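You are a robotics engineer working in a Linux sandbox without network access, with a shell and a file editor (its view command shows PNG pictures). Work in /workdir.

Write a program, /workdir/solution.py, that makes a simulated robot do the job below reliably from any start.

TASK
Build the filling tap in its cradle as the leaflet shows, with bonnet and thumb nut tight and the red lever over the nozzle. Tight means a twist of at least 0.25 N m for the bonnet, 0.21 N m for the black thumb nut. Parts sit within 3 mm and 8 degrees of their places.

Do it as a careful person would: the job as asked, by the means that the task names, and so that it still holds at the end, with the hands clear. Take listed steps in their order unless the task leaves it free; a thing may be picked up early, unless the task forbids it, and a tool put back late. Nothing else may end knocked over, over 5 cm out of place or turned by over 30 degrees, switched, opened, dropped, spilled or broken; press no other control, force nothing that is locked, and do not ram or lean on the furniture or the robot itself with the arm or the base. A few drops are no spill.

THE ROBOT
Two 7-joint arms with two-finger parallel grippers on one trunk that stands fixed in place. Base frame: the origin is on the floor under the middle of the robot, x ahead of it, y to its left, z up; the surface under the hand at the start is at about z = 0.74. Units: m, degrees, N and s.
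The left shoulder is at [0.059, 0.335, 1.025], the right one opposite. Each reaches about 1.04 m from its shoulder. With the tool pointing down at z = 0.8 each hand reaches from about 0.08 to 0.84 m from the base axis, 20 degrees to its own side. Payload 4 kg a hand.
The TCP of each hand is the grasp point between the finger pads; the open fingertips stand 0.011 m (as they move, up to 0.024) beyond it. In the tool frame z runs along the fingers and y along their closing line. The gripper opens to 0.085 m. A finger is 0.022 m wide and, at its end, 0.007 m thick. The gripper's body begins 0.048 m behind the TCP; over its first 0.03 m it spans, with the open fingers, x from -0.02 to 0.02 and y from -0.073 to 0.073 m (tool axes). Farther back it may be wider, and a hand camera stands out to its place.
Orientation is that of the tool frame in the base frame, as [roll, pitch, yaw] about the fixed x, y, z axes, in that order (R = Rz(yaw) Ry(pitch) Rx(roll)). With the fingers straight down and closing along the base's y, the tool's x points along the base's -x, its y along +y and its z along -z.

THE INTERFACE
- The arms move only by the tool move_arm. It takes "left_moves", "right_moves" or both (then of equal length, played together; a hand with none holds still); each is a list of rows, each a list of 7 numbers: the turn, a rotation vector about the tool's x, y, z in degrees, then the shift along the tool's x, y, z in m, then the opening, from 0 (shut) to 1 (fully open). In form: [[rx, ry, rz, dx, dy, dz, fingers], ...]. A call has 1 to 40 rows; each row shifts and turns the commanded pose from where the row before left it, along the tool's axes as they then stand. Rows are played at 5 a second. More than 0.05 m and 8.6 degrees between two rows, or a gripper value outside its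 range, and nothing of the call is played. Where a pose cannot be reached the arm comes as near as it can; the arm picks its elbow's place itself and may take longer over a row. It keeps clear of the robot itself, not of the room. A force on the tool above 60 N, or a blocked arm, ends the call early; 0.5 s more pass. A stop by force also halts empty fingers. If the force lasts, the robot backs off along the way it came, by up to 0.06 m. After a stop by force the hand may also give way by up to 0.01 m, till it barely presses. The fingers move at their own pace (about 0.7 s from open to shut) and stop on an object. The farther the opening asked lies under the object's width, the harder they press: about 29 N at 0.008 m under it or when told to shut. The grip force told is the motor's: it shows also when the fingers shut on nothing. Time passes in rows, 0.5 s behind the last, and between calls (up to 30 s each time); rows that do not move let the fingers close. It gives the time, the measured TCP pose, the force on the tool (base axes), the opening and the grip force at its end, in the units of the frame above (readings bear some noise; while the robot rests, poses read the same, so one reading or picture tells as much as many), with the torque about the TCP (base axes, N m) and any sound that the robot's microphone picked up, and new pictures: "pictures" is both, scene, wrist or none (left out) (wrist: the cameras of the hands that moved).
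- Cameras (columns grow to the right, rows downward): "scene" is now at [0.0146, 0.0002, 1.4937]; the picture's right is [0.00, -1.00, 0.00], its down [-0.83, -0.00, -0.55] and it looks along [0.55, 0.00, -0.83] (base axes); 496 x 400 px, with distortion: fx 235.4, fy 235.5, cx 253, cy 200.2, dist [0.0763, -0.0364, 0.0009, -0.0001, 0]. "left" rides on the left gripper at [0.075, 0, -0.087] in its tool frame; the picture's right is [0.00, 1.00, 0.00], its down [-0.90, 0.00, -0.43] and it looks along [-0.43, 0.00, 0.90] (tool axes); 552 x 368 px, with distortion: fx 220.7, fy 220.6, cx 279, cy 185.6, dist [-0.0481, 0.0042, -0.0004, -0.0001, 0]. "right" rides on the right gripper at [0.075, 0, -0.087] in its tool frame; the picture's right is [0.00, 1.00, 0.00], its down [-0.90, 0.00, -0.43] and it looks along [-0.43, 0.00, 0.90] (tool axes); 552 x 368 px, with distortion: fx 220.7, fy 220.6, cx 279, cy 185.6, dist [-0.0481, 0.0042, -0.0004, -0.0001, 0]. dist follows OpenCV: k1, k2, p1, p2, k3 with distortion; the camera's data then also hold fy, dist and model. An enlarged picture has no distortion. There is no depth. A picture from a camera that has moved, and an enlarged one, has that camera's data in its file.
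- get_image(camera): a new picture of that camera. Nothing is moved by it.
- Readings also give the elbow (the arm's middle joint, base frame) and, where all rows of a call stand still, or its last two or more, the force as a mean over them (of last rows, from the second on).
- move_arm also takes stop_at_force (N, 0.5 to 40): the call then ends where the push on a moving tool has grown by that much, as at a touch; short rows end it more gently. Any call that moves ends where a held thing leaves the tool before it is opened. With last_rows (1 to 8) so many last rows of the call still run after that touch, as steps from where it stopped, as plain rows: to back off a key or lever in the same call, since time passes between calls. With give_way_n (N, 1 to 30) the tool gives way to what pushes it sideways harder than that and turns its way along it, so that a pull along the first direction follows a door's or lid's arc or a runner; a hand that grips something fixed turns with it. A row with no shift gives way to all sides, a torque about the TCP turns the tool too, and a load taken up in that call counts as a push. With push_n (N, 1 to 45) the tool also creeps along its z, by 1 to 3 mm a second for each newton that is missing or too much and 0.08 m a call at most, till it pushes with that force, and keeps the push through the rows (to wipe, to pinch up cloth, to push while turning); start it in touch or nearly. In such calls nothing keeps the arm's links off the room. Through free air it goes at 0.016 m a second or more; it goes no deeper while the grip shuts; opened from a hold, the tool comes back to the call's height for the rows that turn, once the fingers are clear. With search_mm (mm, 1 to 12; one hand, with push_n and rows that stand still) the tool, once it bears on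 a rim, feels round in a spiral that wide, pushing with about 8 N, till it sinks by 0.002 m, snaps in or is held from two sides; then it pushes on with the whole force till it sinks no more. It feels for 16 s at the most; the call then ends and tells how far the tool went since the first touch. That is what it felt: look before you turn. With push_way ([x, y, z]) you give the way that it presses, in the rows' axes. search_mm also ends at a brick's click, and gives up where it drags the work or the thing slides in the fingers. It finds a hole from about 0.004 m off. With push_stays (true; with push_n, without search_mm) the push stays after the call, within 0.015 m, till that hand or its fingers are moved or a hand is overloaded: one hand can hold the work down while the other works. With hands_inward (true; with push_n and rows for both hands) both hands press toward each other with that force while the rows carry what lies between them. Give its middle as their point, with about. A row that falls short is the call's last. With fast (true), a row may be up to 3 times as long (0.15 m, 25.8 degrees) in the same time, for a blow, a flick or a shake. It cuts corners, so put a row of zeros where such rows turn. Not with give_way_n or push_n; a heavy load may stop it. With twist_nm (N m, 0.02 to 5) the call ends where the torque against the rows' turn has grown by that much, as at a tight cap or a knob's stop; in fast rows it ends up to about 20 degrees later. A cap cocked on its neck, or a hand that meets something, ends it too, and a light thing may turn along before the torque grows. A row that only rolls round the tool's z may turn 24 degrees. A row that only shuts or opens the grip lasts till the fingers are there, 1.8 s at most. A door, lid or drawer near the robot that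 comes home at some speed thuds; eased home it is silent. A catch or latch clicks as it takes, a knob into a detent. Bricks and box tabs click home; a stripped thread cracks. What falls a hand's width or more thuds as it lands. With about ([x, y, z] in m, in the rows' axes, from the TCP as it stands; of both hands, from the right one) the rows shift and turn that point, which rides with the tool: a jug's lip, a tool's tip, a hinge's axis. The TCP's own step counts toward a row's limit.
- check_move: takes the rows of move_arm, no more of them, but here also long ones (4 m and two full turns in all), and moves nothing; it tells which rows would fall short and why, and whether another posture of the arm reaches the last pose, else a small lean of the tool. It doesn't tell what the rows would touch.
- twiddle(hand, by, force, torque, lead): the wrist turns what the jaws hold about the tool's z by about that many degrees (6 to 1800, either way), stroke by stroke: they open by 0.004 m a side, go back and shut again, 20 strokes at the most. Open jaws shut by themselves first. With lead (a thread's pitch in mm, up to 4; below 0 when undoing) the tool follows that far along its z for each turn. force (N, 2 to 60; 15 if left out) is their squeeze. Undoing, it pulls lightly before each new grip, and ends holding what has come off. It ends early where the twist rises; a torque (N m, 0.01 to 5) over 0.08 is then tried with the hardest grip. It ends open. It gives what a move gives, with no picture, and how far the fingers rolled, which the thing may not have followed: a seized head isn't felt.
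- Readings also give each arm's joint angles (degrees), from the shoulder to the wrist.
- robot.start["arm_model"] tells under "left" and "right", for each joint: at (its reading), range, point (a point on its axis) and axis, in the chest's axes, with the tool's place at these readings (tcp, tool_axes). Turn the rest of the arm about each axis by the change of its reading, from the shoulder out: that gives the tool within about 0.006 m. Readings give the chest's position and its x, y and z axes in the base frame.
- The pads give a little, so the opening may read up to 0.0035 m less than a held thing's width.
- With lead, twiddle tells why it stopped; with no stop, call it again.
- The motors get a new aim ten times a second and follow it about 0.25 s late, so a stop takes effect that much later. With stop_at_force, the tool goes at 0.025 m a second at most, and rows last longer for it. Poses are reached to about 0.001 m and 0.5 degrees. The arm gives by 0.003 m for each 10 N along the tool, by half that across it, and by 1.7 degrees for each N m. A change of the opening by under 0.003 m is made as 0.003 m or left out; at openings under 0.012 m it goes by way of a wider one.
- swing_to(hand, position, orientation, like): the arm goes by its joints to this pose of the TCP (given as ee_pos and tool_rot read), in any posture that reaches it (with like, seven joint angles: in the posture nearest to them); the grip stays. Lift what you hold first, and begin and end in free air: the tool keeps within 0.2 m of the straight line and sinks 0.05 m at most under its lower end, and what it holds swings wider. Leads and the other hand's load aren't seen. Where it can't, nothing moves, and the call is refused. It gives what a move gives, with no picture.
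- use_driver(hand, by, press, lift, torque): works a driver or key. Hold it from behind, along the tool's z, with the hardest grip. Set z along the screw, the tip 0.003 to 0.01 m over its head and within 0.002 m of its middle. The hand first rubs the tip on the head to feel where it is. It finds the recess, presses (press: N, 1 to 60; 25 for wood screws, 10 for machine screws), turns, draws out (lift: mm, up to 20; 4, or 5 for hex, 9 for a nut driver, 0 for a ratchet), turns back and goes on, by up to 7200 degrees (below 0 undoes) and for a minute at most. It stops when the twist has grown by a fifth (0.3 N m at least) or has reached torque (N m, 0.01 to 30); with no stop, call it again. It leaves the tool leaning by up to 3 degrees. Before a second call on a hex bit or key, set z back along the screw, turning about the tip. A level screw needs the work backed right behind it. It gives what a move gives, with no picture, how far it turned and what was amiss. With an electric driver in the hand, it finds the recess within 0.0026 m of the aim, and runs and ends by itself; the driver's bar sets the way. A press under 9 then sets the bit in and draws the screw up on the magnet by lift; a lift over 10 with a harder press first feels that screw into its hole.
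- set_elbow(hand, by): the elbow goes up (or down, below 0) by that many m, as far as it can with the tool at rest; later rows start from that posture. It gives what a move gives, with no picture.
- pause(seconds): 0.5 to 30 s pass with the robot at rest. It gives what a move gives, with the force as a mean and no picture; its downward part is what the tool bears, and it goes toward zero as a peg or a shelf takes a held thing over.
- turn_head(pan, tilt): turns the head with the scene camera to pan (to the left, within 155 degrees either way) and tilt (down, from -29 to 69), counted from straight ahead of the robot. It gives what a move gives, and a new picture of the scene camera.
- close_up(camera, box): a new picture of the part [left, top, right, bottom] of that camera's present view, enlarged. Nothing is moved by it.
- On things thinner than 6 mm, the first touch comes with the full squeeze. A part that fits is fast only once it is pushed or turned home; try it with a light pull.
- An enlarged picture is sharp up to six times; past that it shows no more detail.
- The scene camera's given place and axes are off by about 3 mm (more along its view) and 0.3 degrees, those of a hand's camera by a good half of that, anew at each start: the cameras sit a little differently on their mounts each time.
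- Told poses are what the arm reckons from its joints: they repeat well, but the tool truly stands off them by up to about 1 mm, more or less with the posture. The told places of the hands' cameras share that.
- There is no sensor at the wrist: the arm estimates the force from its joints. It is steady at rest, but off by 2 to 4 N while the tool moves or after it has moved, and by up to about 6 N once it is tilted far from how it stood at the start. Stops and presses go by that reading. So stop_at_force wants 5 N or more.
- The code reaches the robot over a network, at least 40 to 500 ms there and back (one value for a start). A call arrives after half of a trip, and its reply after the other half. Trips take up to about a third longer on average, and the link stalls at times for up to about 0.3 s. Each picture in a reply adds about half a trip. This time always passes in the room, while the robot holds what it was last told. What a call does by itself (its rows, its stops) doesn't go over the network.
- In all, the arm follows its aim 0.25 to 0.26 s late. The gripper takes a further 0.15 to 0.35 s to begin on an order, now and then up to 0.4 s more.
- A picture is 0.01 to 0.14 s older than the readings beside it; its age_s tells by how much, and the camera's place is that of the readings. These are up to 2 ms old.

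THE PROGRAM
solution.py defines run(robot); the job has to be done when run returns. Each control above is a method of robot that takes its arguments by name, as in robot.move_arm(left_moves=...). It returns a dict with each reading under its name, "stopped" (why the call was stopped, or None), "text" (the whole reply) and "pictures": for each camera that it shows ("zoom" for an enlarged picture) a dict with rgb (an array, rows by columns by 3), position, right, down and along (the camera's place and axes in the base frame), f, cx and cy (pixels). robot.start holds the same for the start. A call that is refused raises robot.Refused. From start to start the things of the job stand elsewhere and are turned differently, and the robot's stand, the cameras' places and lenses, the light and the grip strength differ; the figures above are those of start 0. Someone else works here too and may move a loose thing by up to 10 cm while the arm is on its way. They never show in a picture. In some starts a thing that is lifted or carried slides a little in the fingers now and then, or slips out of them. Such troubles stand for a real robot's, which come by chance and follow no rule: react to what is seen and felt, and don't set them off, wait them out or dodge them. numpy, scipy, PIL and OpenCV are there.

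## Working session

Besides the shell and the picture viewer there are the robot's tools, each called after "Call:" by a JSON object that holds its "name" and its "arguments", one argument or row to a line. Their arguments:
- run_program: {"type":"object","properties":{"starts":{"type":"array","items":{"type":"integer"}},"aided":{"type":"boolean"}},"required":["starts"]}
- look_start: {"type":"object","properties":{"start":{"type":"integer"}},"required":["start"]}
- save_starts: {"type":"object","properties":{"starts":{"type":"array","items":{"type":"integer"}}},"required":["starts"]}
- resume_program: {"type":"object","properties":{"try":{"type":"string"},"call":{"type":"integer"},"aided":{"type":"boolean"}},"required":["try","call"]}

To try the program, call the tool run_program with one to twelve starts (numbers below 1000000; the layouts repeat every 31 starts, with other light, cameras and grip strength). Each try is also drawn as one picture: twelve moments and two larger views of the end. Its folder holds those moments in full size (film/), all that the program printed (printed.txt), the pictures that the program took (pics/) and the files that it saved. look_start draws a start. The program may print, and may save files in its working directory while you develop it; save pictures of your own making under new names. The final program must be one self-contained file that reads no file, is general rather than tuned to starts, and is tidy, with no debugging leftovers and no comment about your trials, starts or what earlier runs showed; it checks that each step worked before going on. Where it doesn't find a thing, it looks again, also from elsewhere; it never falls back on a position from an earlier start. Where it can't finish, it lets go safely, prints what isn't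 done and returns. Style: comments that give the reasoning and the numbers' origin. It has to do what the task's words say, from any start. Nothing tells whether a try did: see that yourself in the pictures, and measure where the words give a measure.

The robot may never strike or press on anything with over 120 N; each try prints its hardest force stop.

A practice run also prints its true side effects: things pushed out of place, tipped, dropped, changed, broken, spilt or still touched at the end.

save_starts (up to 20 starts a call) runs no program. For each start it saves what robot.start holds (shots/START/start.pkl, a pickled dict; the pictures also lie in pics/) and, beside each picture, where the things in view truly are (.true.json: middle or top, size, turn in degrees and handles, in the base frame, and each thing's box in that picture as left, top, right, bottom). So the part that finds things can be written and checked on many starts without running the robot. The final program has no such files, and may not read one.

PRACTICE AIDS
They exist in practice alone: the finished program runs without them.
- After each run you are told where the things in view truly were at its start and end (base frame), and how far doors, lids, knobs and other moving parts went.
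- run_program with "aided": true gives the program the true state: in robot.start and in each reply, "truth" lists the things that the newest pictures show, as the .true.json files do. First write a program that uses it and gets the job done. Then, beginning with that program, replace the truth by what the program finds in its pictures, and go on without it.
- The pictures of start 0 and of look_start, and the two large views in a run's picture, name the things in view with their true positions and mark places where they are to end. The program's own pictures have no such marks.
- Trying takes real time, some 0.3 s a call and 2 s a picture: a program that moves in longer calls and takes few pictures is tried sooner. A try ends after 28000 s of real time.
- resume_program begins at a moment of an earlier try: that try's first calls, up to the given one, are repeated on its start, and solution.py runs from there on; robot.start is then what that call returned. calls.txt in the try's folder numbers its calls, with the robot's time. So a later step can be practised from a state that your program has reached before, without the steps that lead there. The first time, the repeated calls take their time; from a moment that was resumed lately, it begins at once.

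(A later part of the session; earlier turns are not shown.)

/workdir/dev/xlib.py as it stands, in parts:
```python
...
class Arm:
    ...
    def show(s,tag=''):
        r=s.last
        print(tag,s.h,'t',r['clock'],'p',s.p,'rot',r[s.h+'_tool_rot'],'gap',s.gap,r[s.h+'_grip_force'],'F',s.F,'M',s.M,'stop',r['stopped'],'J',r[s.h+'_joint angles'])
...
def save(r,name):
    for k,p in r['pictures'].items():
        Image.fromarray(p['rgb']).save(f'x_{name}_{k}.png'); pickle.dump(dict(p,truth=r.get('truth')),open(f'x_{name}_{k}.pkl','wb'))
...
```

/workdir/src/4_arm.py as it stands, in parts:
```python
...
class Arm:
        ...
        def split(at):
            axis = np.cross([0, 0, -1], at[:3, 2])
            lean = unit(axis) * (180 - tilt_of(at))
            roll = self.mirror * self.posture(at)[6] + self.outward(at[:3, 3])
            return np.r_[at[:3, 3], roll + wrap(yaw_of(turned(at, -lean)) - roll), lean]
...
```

Call:
{"name": "run_program", "arguments": {
  "starts": [32,37,35,39],
  "aided": true
}}

```text
start 32: the program ran to its end; ended at 122 s after 53 calls; force stops 0; side effects: none; picture: runs/022_start32/film.png
truly, at the start (base frame, m): seat ring middle [0.617, 0.325, 0.766], turned -90.0 degrees; seat ring middle [0.617, 0.27, 0.766], turned -90.0 degrees; ball stem middle [0.561, 0.451, 0.752], turned -1.0 degrees; bonnet gasket middle [0.786, 0.305, 0.76], turned -90.0 degrees; stem packing middle [0.714, 0.36, 0.755], turned 146.0 degrees; gland collar middle [0.67, 0.362, 0.753], turned 76.0 degrees; lever washer middle [0.611, 0.075, 0.759], turned -90.0 degrees; red lever middle [0.611, -0.043, 0.762], turned -90.0 degrees; bonnet middle [0.826, 0.104, 0.762], turned 9.0 degrees; black thumb nut middle [0.812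, -0.055, 0.756], turned -7.0 degrees; valve casting middle [0.711, 0.099, 0.796], turned -90.0 degrees; green work board middle [0.701, 0.1, 0.761], turned -90.0 degrees
truly, at the end (base frame, m): seat ring middle [0.617, 0.325, 0.766], turned -90.0 degrees; seat ring middle [0.617, 0.27, 0.766], turned -90.0 degrees; ball stem middle [0.561, 0.451, 0.752], turned -1.0 degrees; bonnet gasket middle [0.786, 0.305, 0.76], turned -90.0 degrees; stem packing middle [0.714, 0.36, 0.755], turned 146.0 degrees; gland collar middle [0.67, 0.362, 0.753], turned 76.0 degrees; lever washer middle [0.611, 0.075, 0.759], turned -90.0 degrees; red lever middle [0.611, -0.043, 0.762], turned -90.0 degrees; bonnet middle [0.826, 0.104, 0.762], turned 9.0 degrees; black thumb nut middle [0.812, -0.055, 0.756], turned -7.0 degrees; blue water sample middle [0.497, -0.645, 0.754], turned -178.0 degrees; brown sample box left front ear middle [0.409, -0.732, 0.741], turned to -0.0 degrees (shut 90.0, open 0.0)
truly, parts that move: brown sample box left front ear turns from 90 (shut) to 0 (open) degrees: -0 at the start, -0 to -0 on the way, -0 at the end
.  44.7  0.9 76.5 -0.2] 0.0 27.1
  go True None [-0.2  -0.1   0.23] [ 0.04 -0.09 -0.6 ] [ 12.2  64.7 -16.8  34.2  15.2  82.2  96.3] 101.0 31.4
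  go True None [-0.1  -0.   -0.27] [-0.19  0.7   0.22] [17.5 63.9 -2.3 37.6  2.2 78.5 -0.4] 0.0 35.7
touch left False 0.0 807.3228387705789 [0.3 0.6 1.1] 60.5
touch left False 0.0 807.2420094217922 [-0.5  1.   0.8] 60.5
seat ring32
  go True None [ 0.   -0.1  -0.29] [-0.19  0.33 -0.  ] [ 0.6 42.2  0.4 83.9 -0.3 53.7  0.7] 0.0 44.6
seat ring27
  go True None [ 0.2  -0.    0.34] [-0.73 -0.37 -0.3 ] [ 5.4 42.8 -1.  83.   0.6 54.3 -0.7] -0.0 46.9
ball stem
  go True None [ 0.1   0.1  -0.28] [-0.38  0.01  0.1 ] [  1.2  40.   21.   90.9 -17.1  52.2 -57.4] -72.0 51.1
  go True None [0.   0.2  0.22] [ 0.19 -0.04  0.2 ] [-23.7  40.2 -13.   89.7  10.9  51.4  63.1] 72.0 56.6
bonnet gasket
  go True None [-0.05 -0.22  0.07] [ 0.64 -0.   -0.78] [  7.2  70.7  20.2  23.6 -19.   84.1 -97.3] -102.0 62.6
stem packing
  go True None [ 0.3   0.2  -0.03] [-0.41  0.7   0.21] [-1.4 55.4  3.7 57.7 -3.7 67.1  2.4] 0.0 67.1
gland collar
  go True None [-0.   -0.4   0.09] [ 0.74 -0.11 -0.69] [-0.4 49.2  5.3 72.  -4.6 58.6  3.1] -0.0 69.3
lever washer
  go True None [-0.1   0.1  -0.08] [ 0.78 -0.58 -0.7 ] [24.  48.8 -1.6 71.7  1.5 59.7 -0.9] -0.0 72.8
bonnet
  go True None [-0.11 -0.03 -0.03] [ 0.18 -0.59  0.21] [ 20.5  72.9  18.1  19.2 -17.7  75.8 -98.1] -102.0 77.9
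  go True None [ 0.2  0.1 -0.1] [-0.74  0.43 -0.8 ] [ -0.5  -0.5  17.8 110.4  -0.1  70.2   3.4] 3.0 83.3
  go True None [-0.01 -0.15  0.02] [-1.63  0.32  0.44] [ 29.4  72.  -24.1  19.7  23.4  76.9  97.1] 102.0 89.0
  go True None [ 0.23  0.   -0.19] [-0.14  0.06 -0.58] [ 32.4  72.  -14.7  18.4  14.6  81.2  -2.8] -0.0 93.5
  go True None [-0.18  0.02  0.26] [0.35 0.02 0.29] [  35.    70.6   -5.4   20.7    5.7   75.6 -102.4] -101.0 97.7
  go True None [-0.18  0.1  -0.09] [ 0.45 -0.41 -0.7 ] [ 31.   70.6 -16.8  26.2  16.8  69.8  -4.3] 0.0 102.0
touch right False 12.500000000000512 807.6620412251725 [-2.  -0.4  0.8] 60.5
touch right False 12.500000000000512 807.6831706949765 [-0.6 -1.   0.9] 60.5
red lever
  go True None [ 0.1  -0.    0.27] [-0.21 -0.74  0.1 ] [ 20.   51.5 -15.5  67.1  13.7  63.1  -8.3] 0.0 110.8
black thumb nut
  go True None [-0.3  -0.17 -0.11] [-0.06 -0.11 -0.14] [  22.2   73.     4.    19.9   -3.4   73.9 -101. ] -102.0 115.9
  go True None [0.1 0.2 0.1] [-1.46 -0.44  1.5 ] [-15.   -0.1   3.  109.5   0.1  70.7   3.1] 3.0 121.5
real 100.0948851108551 01:40:25 121.5

start 37: the program ran to its end; ended at 117 s after 53 calls; force stops 0; side effects: none; picture: runs/022_start37/film.png
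truly, at the start (base frame, m): seat ring middle [0.567, 0.275, 0.766], turned -90.0 degrees; seat ring middle [0.567, 0.22, 0.766], turned -90.0 degrees; ball stem middle [0.646, 0.265, 0.8], turned -90.0 degrees; bonnet gasket middle [0.736, 0.255, 0.76], turned -90.0 degrees; stem packing middle [0.515, -0.04, 0.755], turned -60.0 degrees; gland collar middle [0.597, 0.062, 0.753], turned -70.0 degrees; lever washer middle [0.561, 0.025, 0.759], turned -90.0 degrees; red lever middle [0.561, -0.093, 0.762], turned -90.0 degrees; bonnet middle [0.759, -0.029, 0.762], turned 74.0 degrees; black thumb nut middle [0.741, -0.135, 0.756], turned -128.0 degrees; valve casting middle [0.661, 0.049, 0.796], turned -90.0 degrees
truly, at the end (base frame, m): seat ring middle [0.567, 0.275, 0.766], turned -90.0 degrees; seat ring middle [0.567, 0.22, 0.766], turned -90.0 degrees; ball stem middle [0.646, 0.265, 0.8], turned -90.0 degrees; bonnet gasket middle [0.736, 0.255, 0.76], turned -90.0 degrees; stem packing middle [0.515, -0.04, 0.755], turned -60.0 degrees; gland collar middle [0.597, 0.062, 0.753], turned -70.0 degrees; lever washer middle [0.561, 0.025, 0.759], turned -90.0 degrees; red lever middle [0.561, -0.093, 0.762], turned -90.0 degrees; bonnet middle [0.759, -0.029, 0.762], turned 74.0 degrees; black thumb nut middle [0.741, -0.135, 0.756], turned -128.0 degrees; blue water sample middle [0.446, -0.695, 0.754], turned -178.0 degrees
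.2  71.4  -8.1] -0.0 27.2
  go True None [ 0.1  -0.1  -0.05] [ 0.14 -0.47 -0.4 ] [ 10.5  62.4 -36.1  45.9  32.   79.1  87.8] 102.0 31.4
  go True None [0.1  0.1  0.15] [-0.86  0.27  0.12] [ 17.1  60.  -18.3  48.8  16.4  73.3  -7.7] -0.0 35.9
touch left False 0.0 807.6770239009738 [1.4 1.  2.8] 60.5
touch left False 0.0 807.6770239009738 [1.4 1.3 1.4] 60.5
seat ring28
  go True None [ 0.1  -0.2  -0.21] [-0.33  0.48 -0.1 ] [ -4.   38.6 -15.8  94.1  12.9  49.  -10.5] 0.0 45.0
seat ring22
  go True None [0.2  0.1  0.24] [-0.23  0.11 -0.4 ] [  1.7  39.8 -16.6  91.8  13.5  50.5 -11.3] 0.0 47.4
ball stem
  go True None [-0.2  -0.1  -0.27] [-0.1  -0.59 -0.1 ] [  9.   44.7   1.8  68.7  -1.2  66.9 -70.7] -72.0 51.2
  go True None [-0.3  -0.1   0.13] [-0.4  -0.18 -0.1 ] [-10.7  48.3 -31.6  68.7  24.8  69.2  55.4] 72.0 56.5
bonnet gasket
  go True None [-0.3  -0.   -0.07] [-0.18  0.37 -0.4 ] [  9.1  63.8   4.6  38.4  -4.3  78.2 -99.8] -102.0 62.7
gland collar
  go True None [-0.3  -0.1   0.32] [0.39 0.56 0.3 ] [ 16.4  50.1 -19.9  73.6  18.   59.2 -12.6] -1.0 67.9
lever washer
  go True None [ 0.1  -0.1  -0.37] [-0.37 -0.83 -0.1 ] [ 20.3  48.3 -20.8  76.5  18.   58.3 -12.4] 0.0 70.3
  go True None [0.1 0.2 0.1] [0.19 0.46 0.3 ] [-21.3   0.   -3.  109.7  -0.1  70.5   3.2] 3.0 75.0
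  go True None [ 0.13 -0.05  0.16] [-0.82  0.58 -0.47] [ 28.   71.2 -24.9  20.3  23.4  88.1  97.1] 102.0 80.2
  go True None [-0.    0.1  -0.05] [-0.28 -0.31 -0.2 ] [ 30.1  67.6 -15.4  27.2  14.2  86.1  -3.8] -0.0 84.5
  go True None [-0.13 -0.25 -0.04] [0.32 0.04 0.61] [  34.2   70.4   -4.9   19.5    5.    88.1 -102.6] -102.0 88.8
  go True None [-0.2  -0.5   0.05] [ 0.5  -0.39 -0.37] [ 31.1  73.7 -16.5  16.9  15.6  89.6  -2.4] 0.0 93.3
touch right False 0.0 807.5228387705788 [-0.1 -0.5  1.5] 60.5
touch right True 0.0 807.6689841193809 [-1.  -1.2  8. ] 60.699999999999996
stem packing
  go True None [0.1  0.1  0.29] [-0.1   0.59 -0.3 ] [ 21.6  43.1 -18.3  87.9  16.   51.6 -12.5] 0.0 102.2
red lever
  go True None [-0.3  -0.4  -0.22] [-0.02 -0.61  0.1 ] [ 15.5  43.5 -16.3  84.7  13.5  53.4 -10.4] 0.0 104.6
bonnet
  go True None [ 0.28 -0.18  0.03] [-0.09  0.08 -0.97] [  25.9   71.3    6.8   21.8   -6.3   79.4 -100.1] -102.0 109.4
black thumb nut
  go True None [-0.2   0.    0.12] [ 0.08  0.29 -0.7 ] [ 18.8  70.9   7.3  23.2  -6.8  86.  -99.8] -101.0 112.1
  go True None [-0.1  0.   0. ] [0.76 0.52 0.6 ] [-14.6  -0.5   3.4 110.    0.   70.4   3. ] 3.0 117.2
real 97.74809169769287 01:40:21 117.2

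start 35: the program ran to its end; ended at 107 s after 53 calls; force stops 0; side effects: none; picture: runs/022_start35/film.png
truly, at the start (base frame, m): seat ring middle [0.517, 0.275, 0.766], turned -90.0 degrees; seat ring middle [0.517, 0.22, 0.766], turned -90.0 degrees; ball stem middle [0.568, 0.202, 0.8], turned 84.0 degrees; bonnet gasket middle [0.686, 0.255, 0.76], turned -90.0 degrees; stem packing middle [0.47, 0.128, 0.755], turned 178.0 degrees; gland collar middle [0.544, 0.049, 0.753], turned 77.0 degrees; lever washer middle [0.511, 0.025, 0.759], turned -90.0 degrees; red lever middle [0.511, -0.093, 0.762], turned -90.0 degrees; bonnet middle [0.719, -0.15, 0.762], turned -12.0 degrees; black thumb nut middle [0.596, -0.155, 0.756], turned -90.0 degrees; valve casting middle [0.611, 0.049, 0.796], turned -90.0 degrees; green work board middle [0.601, 0.05, 0.761], turned -90.0 degrees
truly, at the end (base frame, m): seat ring middle [0.517, 0.275, 0.766], turned -90.0 degrees; seat ring middle [0.517, 0.22, 0.766], turned -90.0 degrees; ball stem middle [0.568, 0.202, 0.8], turned 84.0 degrees; bonnet gasket middle [0.686, 0.255, 0.76], turned -90.0 degrees; stem packing middle [0.47, 0.128, 0.755], turned 178.0 degrees; gland collar middle [0.544, 0.049, 0.753], turned 77.0 degrees; lever washer middle [0.511, 0.025, 0.759], turned -90.0 degrees; red lever middle [0.511, -0.093, 0.762], turned -90.0 degrees; bonnet middle [0.719, -0.15, 0.762], turned -12.0 degrees; black thumb nut middle [0.596, -0.155, 0.756], turned -90.0 degrees; blue water sample middle [0.397, -0.695, 0.754], turned -178.0 degrees
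  -0.06] [0.35 0.33 0.7 ] [ 15.   49.8 -21.7  68.4  18.2  65.2 -11.7] 0.0 24.5
  go True None [-0.1   0.3   0.04] [0.14 0.45 0.1 ] [  6.6  57.4 -42.2  61.4  36.6  73.1  80.9] 102.0 28.3
  go True None [ 0.2  -0.1  -0.26] [ 0.09  0.18 -1.08] [ 15.5  53.7 -21.9  64.5  19.2  65.1 -11.3] 0.0 32.3
touch left True 0.0 807.1475946996958 [-3.1 -1.3  8.3] 60.8
touch left False 0.0 807.2164286552572 [-0.4 -1.5  0.6] 60.3
seat ring28
  go True None [ 0.4  -0.2  -0.55] [-0.54  0.9  -0.8 ] [ -6.4  34.2 -18.6 104.1  14.5  43.9 -12.3] 1.0 40.4
seat ring22
  go True None [0.   0.2  0.43] [-0.66 -0.85 -0.3 ] [  0.5  35.4 -19.3 101.7  15.4  45.7 -14.3] -1.0 42.4
ball stem
  go True None [-0.1   0.1  -0.16] [-0.84 -0.06 -0.2 ] [ 14.2  36.6  -2.9  84.9   2.   58.6 -73.2] -72.0 45.6
  go True None [-0.3   0.1  -0.06] [0.16 0.46 0.6 ] [ -9.7  42.2 -38.3  84.3  28.1  63.1  50.1] 72.0 50.5
bonnet gasket
  go True None [-0.    0.1  -0.07] [0.1  0.51 0.4 ] [ 10.8  54.7   5.5  58.2  -5.   67.2 -98.8] -102.0 56.5
stem packing
  go True None [0.   0.1  0.12] [-0.5  -0.47  0.2 ] [ 10.5  35.8 -23.1 104.9  19.6  43.3 -18. ] -0.0 61.1
gland collar
  go True None [-0.2   0.3   0.33] [-0.01  0.19 -0.2 ] [ 16.8  46.5 -23.6  83.   20.9  55.2 -16.1] -1.0 63.3
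lever washer
  go True None [ 0.   -0.2  -0.03] [-0.08  0.17  0.1 ] [ 19.   44.6 -25.7  86.6  22.1  53.8 -17.2] 0.0 65.2
  go True None [ 0.3 -0.2 -0.3] [-1.    1.09 -1.1 ] [-23.8   0.   -5.2 109.9  -0.3  69.9   4.1] 4.0 69.4
  go True None [-0.    0.    0.31] [-1.41  0.29  0.5 ] [ 27.   64.3 -26.5  37.2  23.9  81.8  93.2] 102.0 74.3
  go True None [-0.   -0.   -0.09] [-0.45 -0.48  0.  ] [32.3 58.1 -9.3 47.4  8.2 74.9 -3.8] -0.0 78.2
  go True None [ 0.1   0.1  -0.29] [ 0.52 -0.45 -0.  ] [ 39.8  62.2   8.9  37.8  -8.1  80.5 -98.8] -102.0 82.0
  go True None [ 0.1  -0.    0.01] [ 0.05 -0.58  0.12] [33.5 62.6 -6.6 41.   6.2 76.7 -2.3] -0.0 86.0
touch right False 0.0 807.4896784068316 [-0.7 -1.4  0.8] 60.3
touch right False 0.0 807.5087925569177 [-0.6  0.2  1.6] 60.3
red lever
  go True None [-0.    0.1  -0.25] [ 0.11  1.09 -0.2 ] [23.8 38.  -6.1 94.3  5.  48.  -4.4] -0.0 94.3
bonnet
  go True None [0.   0.1  0.21] [ 0.54  0.5  -0.1 ] [ 22.2  64.4  19.3  37.7 -17.8  79.6 -94.8] -101.0 98.9
black thumb nut
  go True None [-0.1 -0.2  0. ] [ 0.9  -0.22  0.4 ] [16.1 43.8 -3.  83.1  2.5 53.  -1.6] 0.0 103.2
  go True None [-0.1  0.3 -0.2] [0.66 1.27 0.49] [ -6.6  -0.5  11.2 110.1   0.1  70.6   2.6] 3.0 107.0
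real 90.51383566856384 01:40:15 107.0

start 39: the program ran to its end; ended at 110 s after 53 calls; force stops 0; side effects: none; picture: runs/022_start39/film.png
truly, at the start (base frame, m): seat ring middle [0.517, 0.175, 0.766], turned -90.0 degrees; seat ring middle [0.517, 0.12, 0.766], turned -90.0 degrees; ball stem middle [0.531, 0.068, 0.8], turned 134.0 degrees; bonnet gasket middle [0.686, 0.155, 0.76], turned -90.0 degrees; stem packing middle [0.554, 0.147, 0.755], turned 74.0 degrees; gland collar middle [0.468, -0.065, 0.753], turned -113.0 degrees; lever washer middle [0.511, -0.075, 0.759], turned -90.0 degrees; red lever middle [0.511, -0.193, 0.762], turned -90.0 degrees; bonnet middle [0.722, -0.115, 0.762], turned 166.0 degrees; black thumb nut middle [0.65, -0.197, 0.756], turned -139.0 degrees; valve casting middle [0.611, -0.051, 0.796], turned -90.0 degrees; green work board middle [0.601, -0.05, 0.761], turned -90.0 degrees
truly, at the end (base frame, m): seat ring middle [0.517, 0.175, 0.766], turned -90.0 degrees; seat ring middle [0.517, 0.12, 0.766], turned -90.0 degrees; ball stem middle [0.531, 0.068, 0.8], turned 134.0 degrees; bonnet gasket middle [0.686, 0.155, 0.76], turned -90.0 degrees; stem packing middle [0.554, 0.147, 0.755], turned 74.0 degrees; gland collar middle [0.468, -0.065, 0.753], turned -113.0 degrees; lever washer middle [0.511, -0.075, 0.759], turned -90.0 degrees; red lever middle [0.511, -0.193, 0.762], turned -90.0 degrees; bonnet middle [0.722, -0.115, 0.762], turned 166.0 degrees; black thumb nut middle [0.65, -0.197, 0.756], turned -139.0 degrees
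9  0.1 ] [ 24.9  56.6 -22.2  53.8  19.5  72.6 -10.2] -0.0 25.9
  go True None [-0.1  -0.2   0.08] [-0.18 -0.61 -0.2 ] [ 20.   63.2 -37.9  44.7  33.7  79.8  87.4] 102.0 29.8
  go True None [-0.2  -0.   -0.02] [-0.44  0.06  0.72] [ 25.7  61.2 -23.   47.4  21.   74.6  -9.6] -0.0 34.0
touch left False 0.0 807.1578533487392 [ 1.   0.3 -0.1] 60.5
touch left False 0.0 807.3738099688155 [ 1.7 -1.3  2.1] 60.5
seat ring18
  go True None [-0.2   0.1  -0.07] [ 1.09 -0.39  1.  ] [  4.8  36.7 -21.3  99.5  17.5  47.3 -15.4] -0.0 42.7
seat ring12
  go True None [-0.    0.    0.18] [-0.67 -0.08  0.  ] [ 10.6  39.  -22.   95.1  18.1  49.5 -15.6] -0.0 44.9
ball stem
  go True None [-0.1   0.    0.18] [ 0.23  0.33 -0.5 ] [ 27.2  38.5  -6.6  81.5   4.7  60.4 -75.8] -72.0 48.2
  go True None [ 0.1   0.1  -0.22] [0.8  0.22 0.3 ] [  4.6  45.1 -41.5  80.5  31.   66.1  49. ] 72.0 53.2
bonnet gasket
  go True None [ 0.2   0.1  -0.18] [ 0.77 -0.34  1.5 ] [  18.2   57.7    2.5   51.5   -2.4   70.6 -100.3] -102.0 59.3
stem packing
  go True None [-0.   -0.    0.12] [-0.2  -0.08 -0.8 ] [  7.1  42.4 -21.6  90.7  18.8  50.5 -15.4] -0.0 63.9
  go True None [ 0.1 -0.3 -0. ] [ 0.64 -0.45  0.5 ] [-27.3  -0.3  -9.1 109.9  -0.1  70.1   3.2] 3.0 68.0
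  go True None [-0.2  -0.1  -0.11] [-0.04 -0.46 -0.9 ] [ 14.9  56.4 -28.7  56.8  24.8  72.3  88.3] 102.0 72.8
  go True None [ 0.1  -0.2   0.29] [ 0.28 -0.36 -0.5 ] [24.8 49.6 -6.9 65.6  5.9 64.9 -3.3] 0.0 76.7
  go True None [-0.    0.1  -0.11] [0.37 0.17 0.3 ] [ 36.5  53.1  15.7  58.4 -13.4  70.  -94.1] -102.0 80.7
  go True None [ 0.2  -0.    0.09] [ 0.54 -0.16  0.32] [25.6 53.6 -5.8 60.5  5.3 66.1 -2.9] -0.0 84.8
touch right False 0.0 807.0770239009739 [0.9 0.7 1.4] 60.5
touch right True 0.0 806.7185311979555 [-0.9 -1.4  7.5] 60.900000000000006
gland collar
  go True None [ 0.1  -0.1   0.19] [ 0.08 -0.07 -0.4 ] [27.8 36.7 -7.7 99.8  6.7 43.8 -5.6] 0.0 93.2
lever washer
  go True None [0.   0.2  0.01] [-0.57 -0.04 -0.9 ] [25.1 39.4 -6.8 92.5  5.7 48.6 -4.5] 0.0 95.3
red lever
  go True None [ 0.   0.  -0.2] [ 1.56 -0.46  0.3 ] [ 14.2  33.9  -3.6 102.6   2.9  43.6  -2.5] -0.0 97.6
bonnet
  go True None [0.   0.2  0.31] [0.35 0.34 0.4 ] [ 23.7  67.4  18.7  30.5 -17.5  83.5 -96. ] -101.0 102.0
black thumb nut
  go True None [ 0.  -0.1 -0.2] [ 0.41  0.4  -0.2 ] [12.4 48.5 -0.4 72.8  0.3 58.5 -0.2] -0.0 106.1
  go True None [ 0.  -0.   0.2] [-0.09  0.85  0.4 ] [ -6.7  -0.6  11.1 110.2   0.1  70.3   3. ] 3.0 110.2
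real 92.75397872924805 01:40:17 110.2
```

```bash
cd /workdir
cat > dev/show.py <<'E'
import sys,pickle,glob,re,numpy as np
from PIL import Image,ImageDraw
# show.py COLS tagregex pkl-globs
cols=int(sys.argv[1]);ims=[]
for a in sys.argv[3:]:
    for f in sorted(glob.glob(a)):
        for d in pickle.load(open(f,'rb'))['data']:
            if re.search(sys.argv[2],d['tag']): ims.append((f.split('/')[1][4:]+' '+d['tag'],Image.fromarray(d['pic']['rgb'])))
w=max(i.width for _,i in ims);h=max(i.height for _,i in ims)
m=Image.new('RGB',(w*cols,h*((len(ims)+cols-1)//cols)))
for k,(t,i) in enumerate(ims):
    m.paste(i,(w*(k%cols),h*(k//cols)));ImageDraw.Draw(m).text((w*(k%cols)+3,h*(k//cols)+3),t,fill=(255,255,0))
m.save('/tmp/m.png');print(m.size)
E
python3 dev/show.py 4 'board|scene.+' 'runs/022*/gather.pkl'; grep leaflet runs/022*/printed.txt | cut -c1-250
```

```text
(1984, 1576)
runs/022_start32/printed.txt:leaflet []
runs/022_start35/printed.txt:leaflet []
runs/022_start37/printed.txt:leaflet []
runs/022_start39/printed.txt:leaflet []
```

View /tmp/m.png

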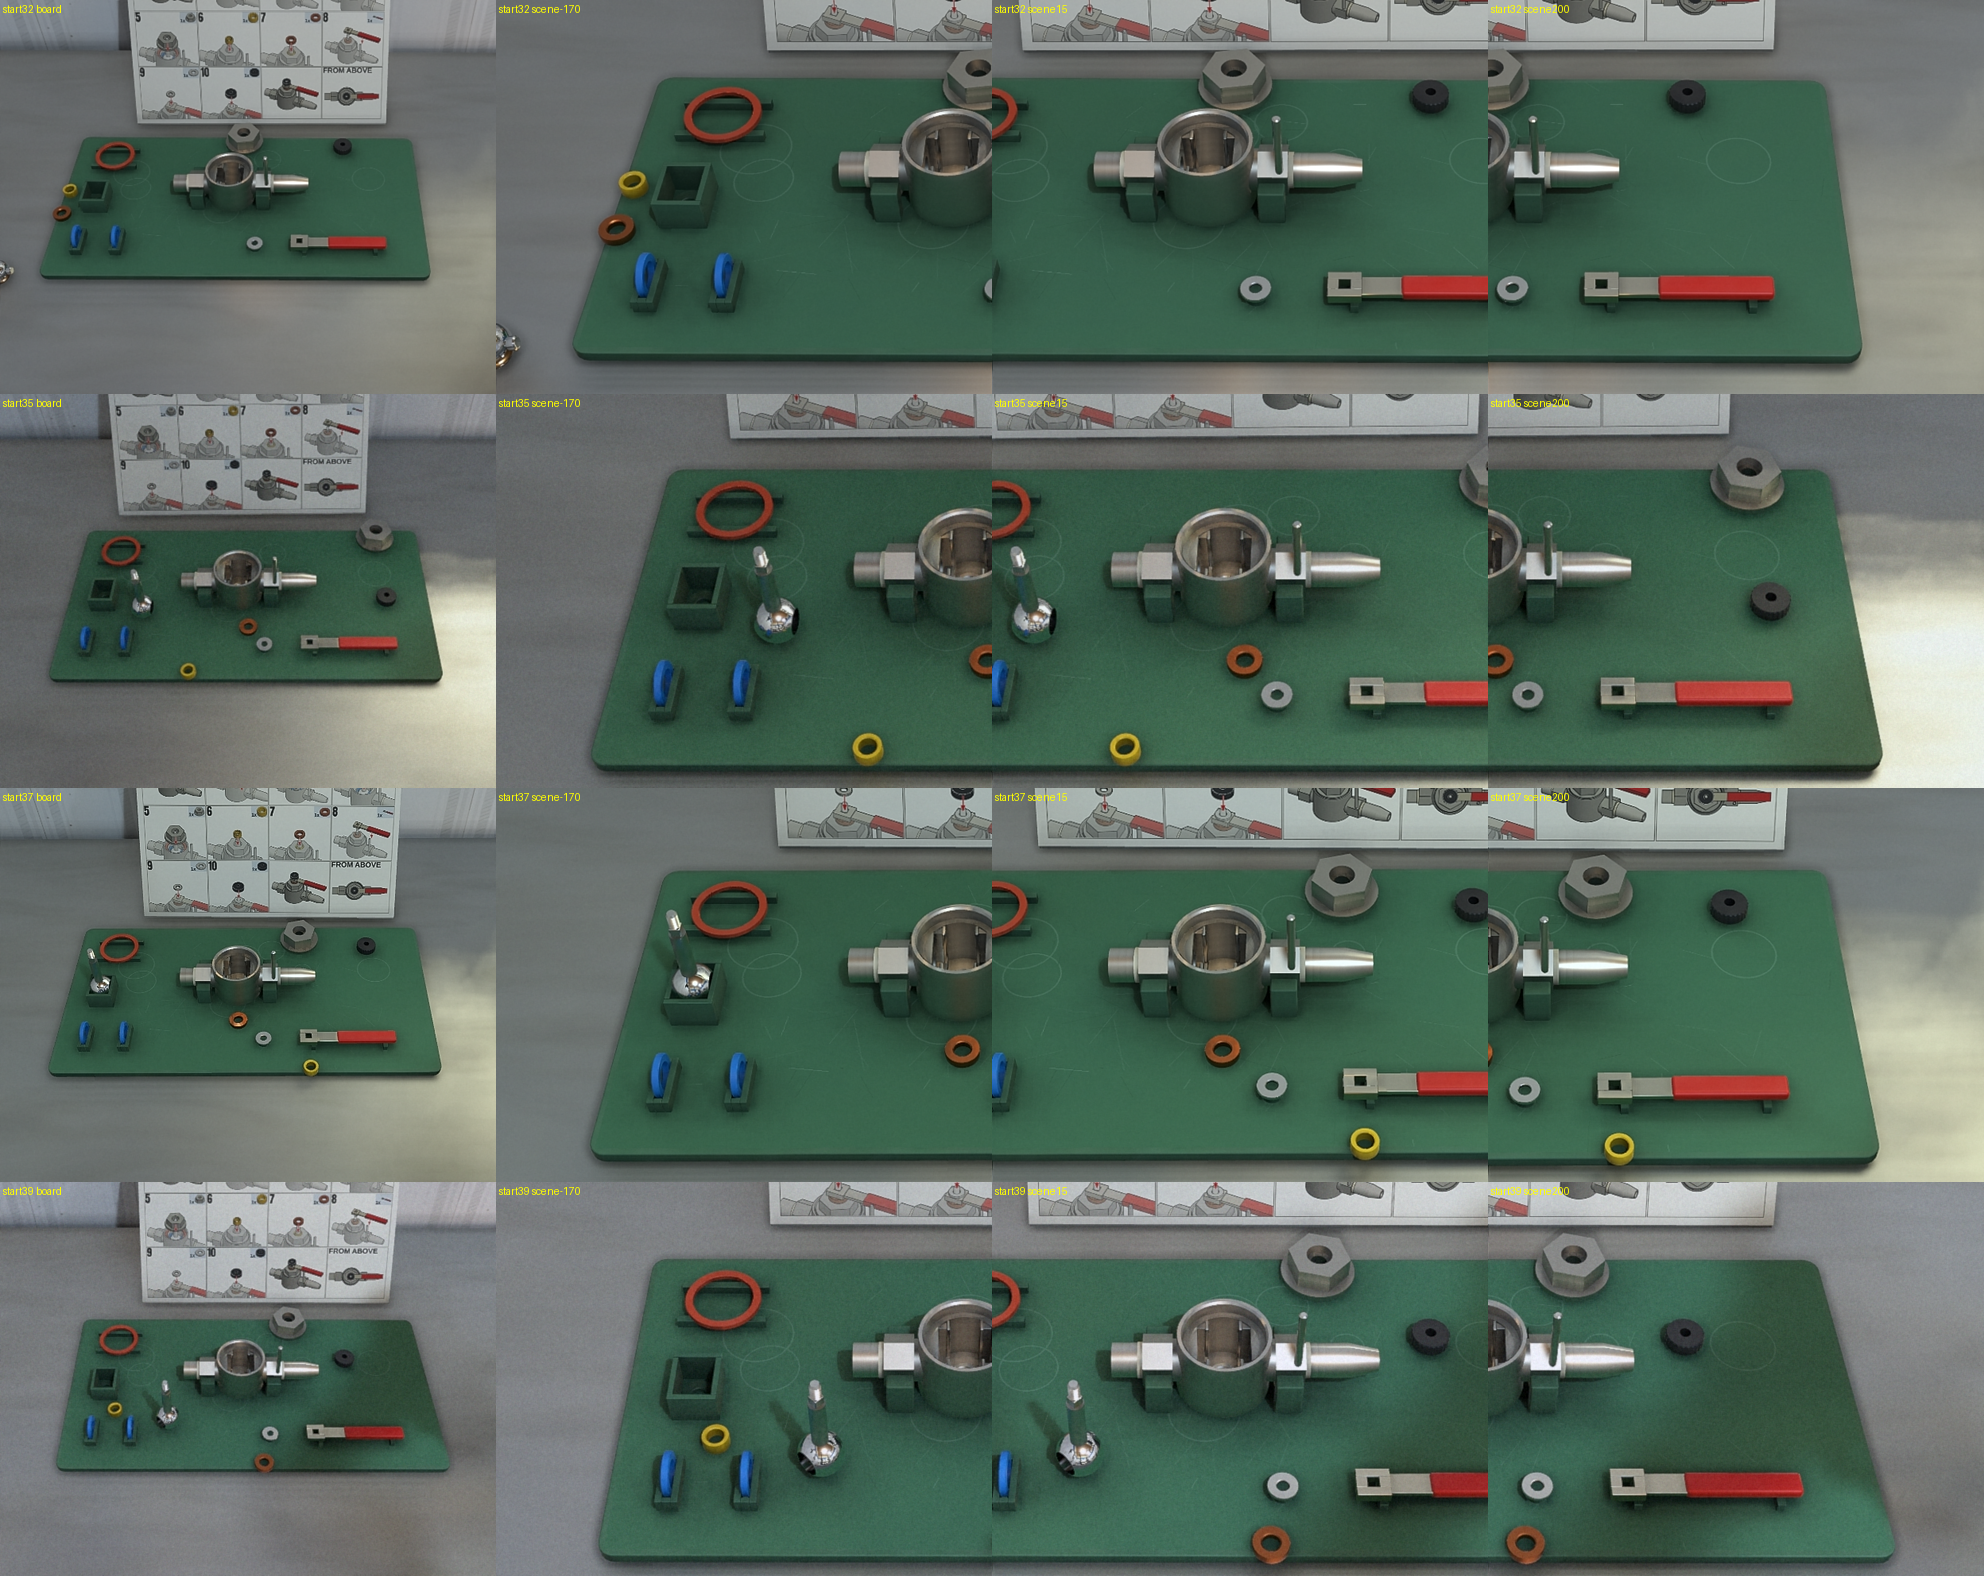

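```bash
cd /workdir; python3 dev/show.py 4 'ball|nut|bonnet$' 'runs/022*/gather.pkl'
```

```text
(2208, 1488)
```

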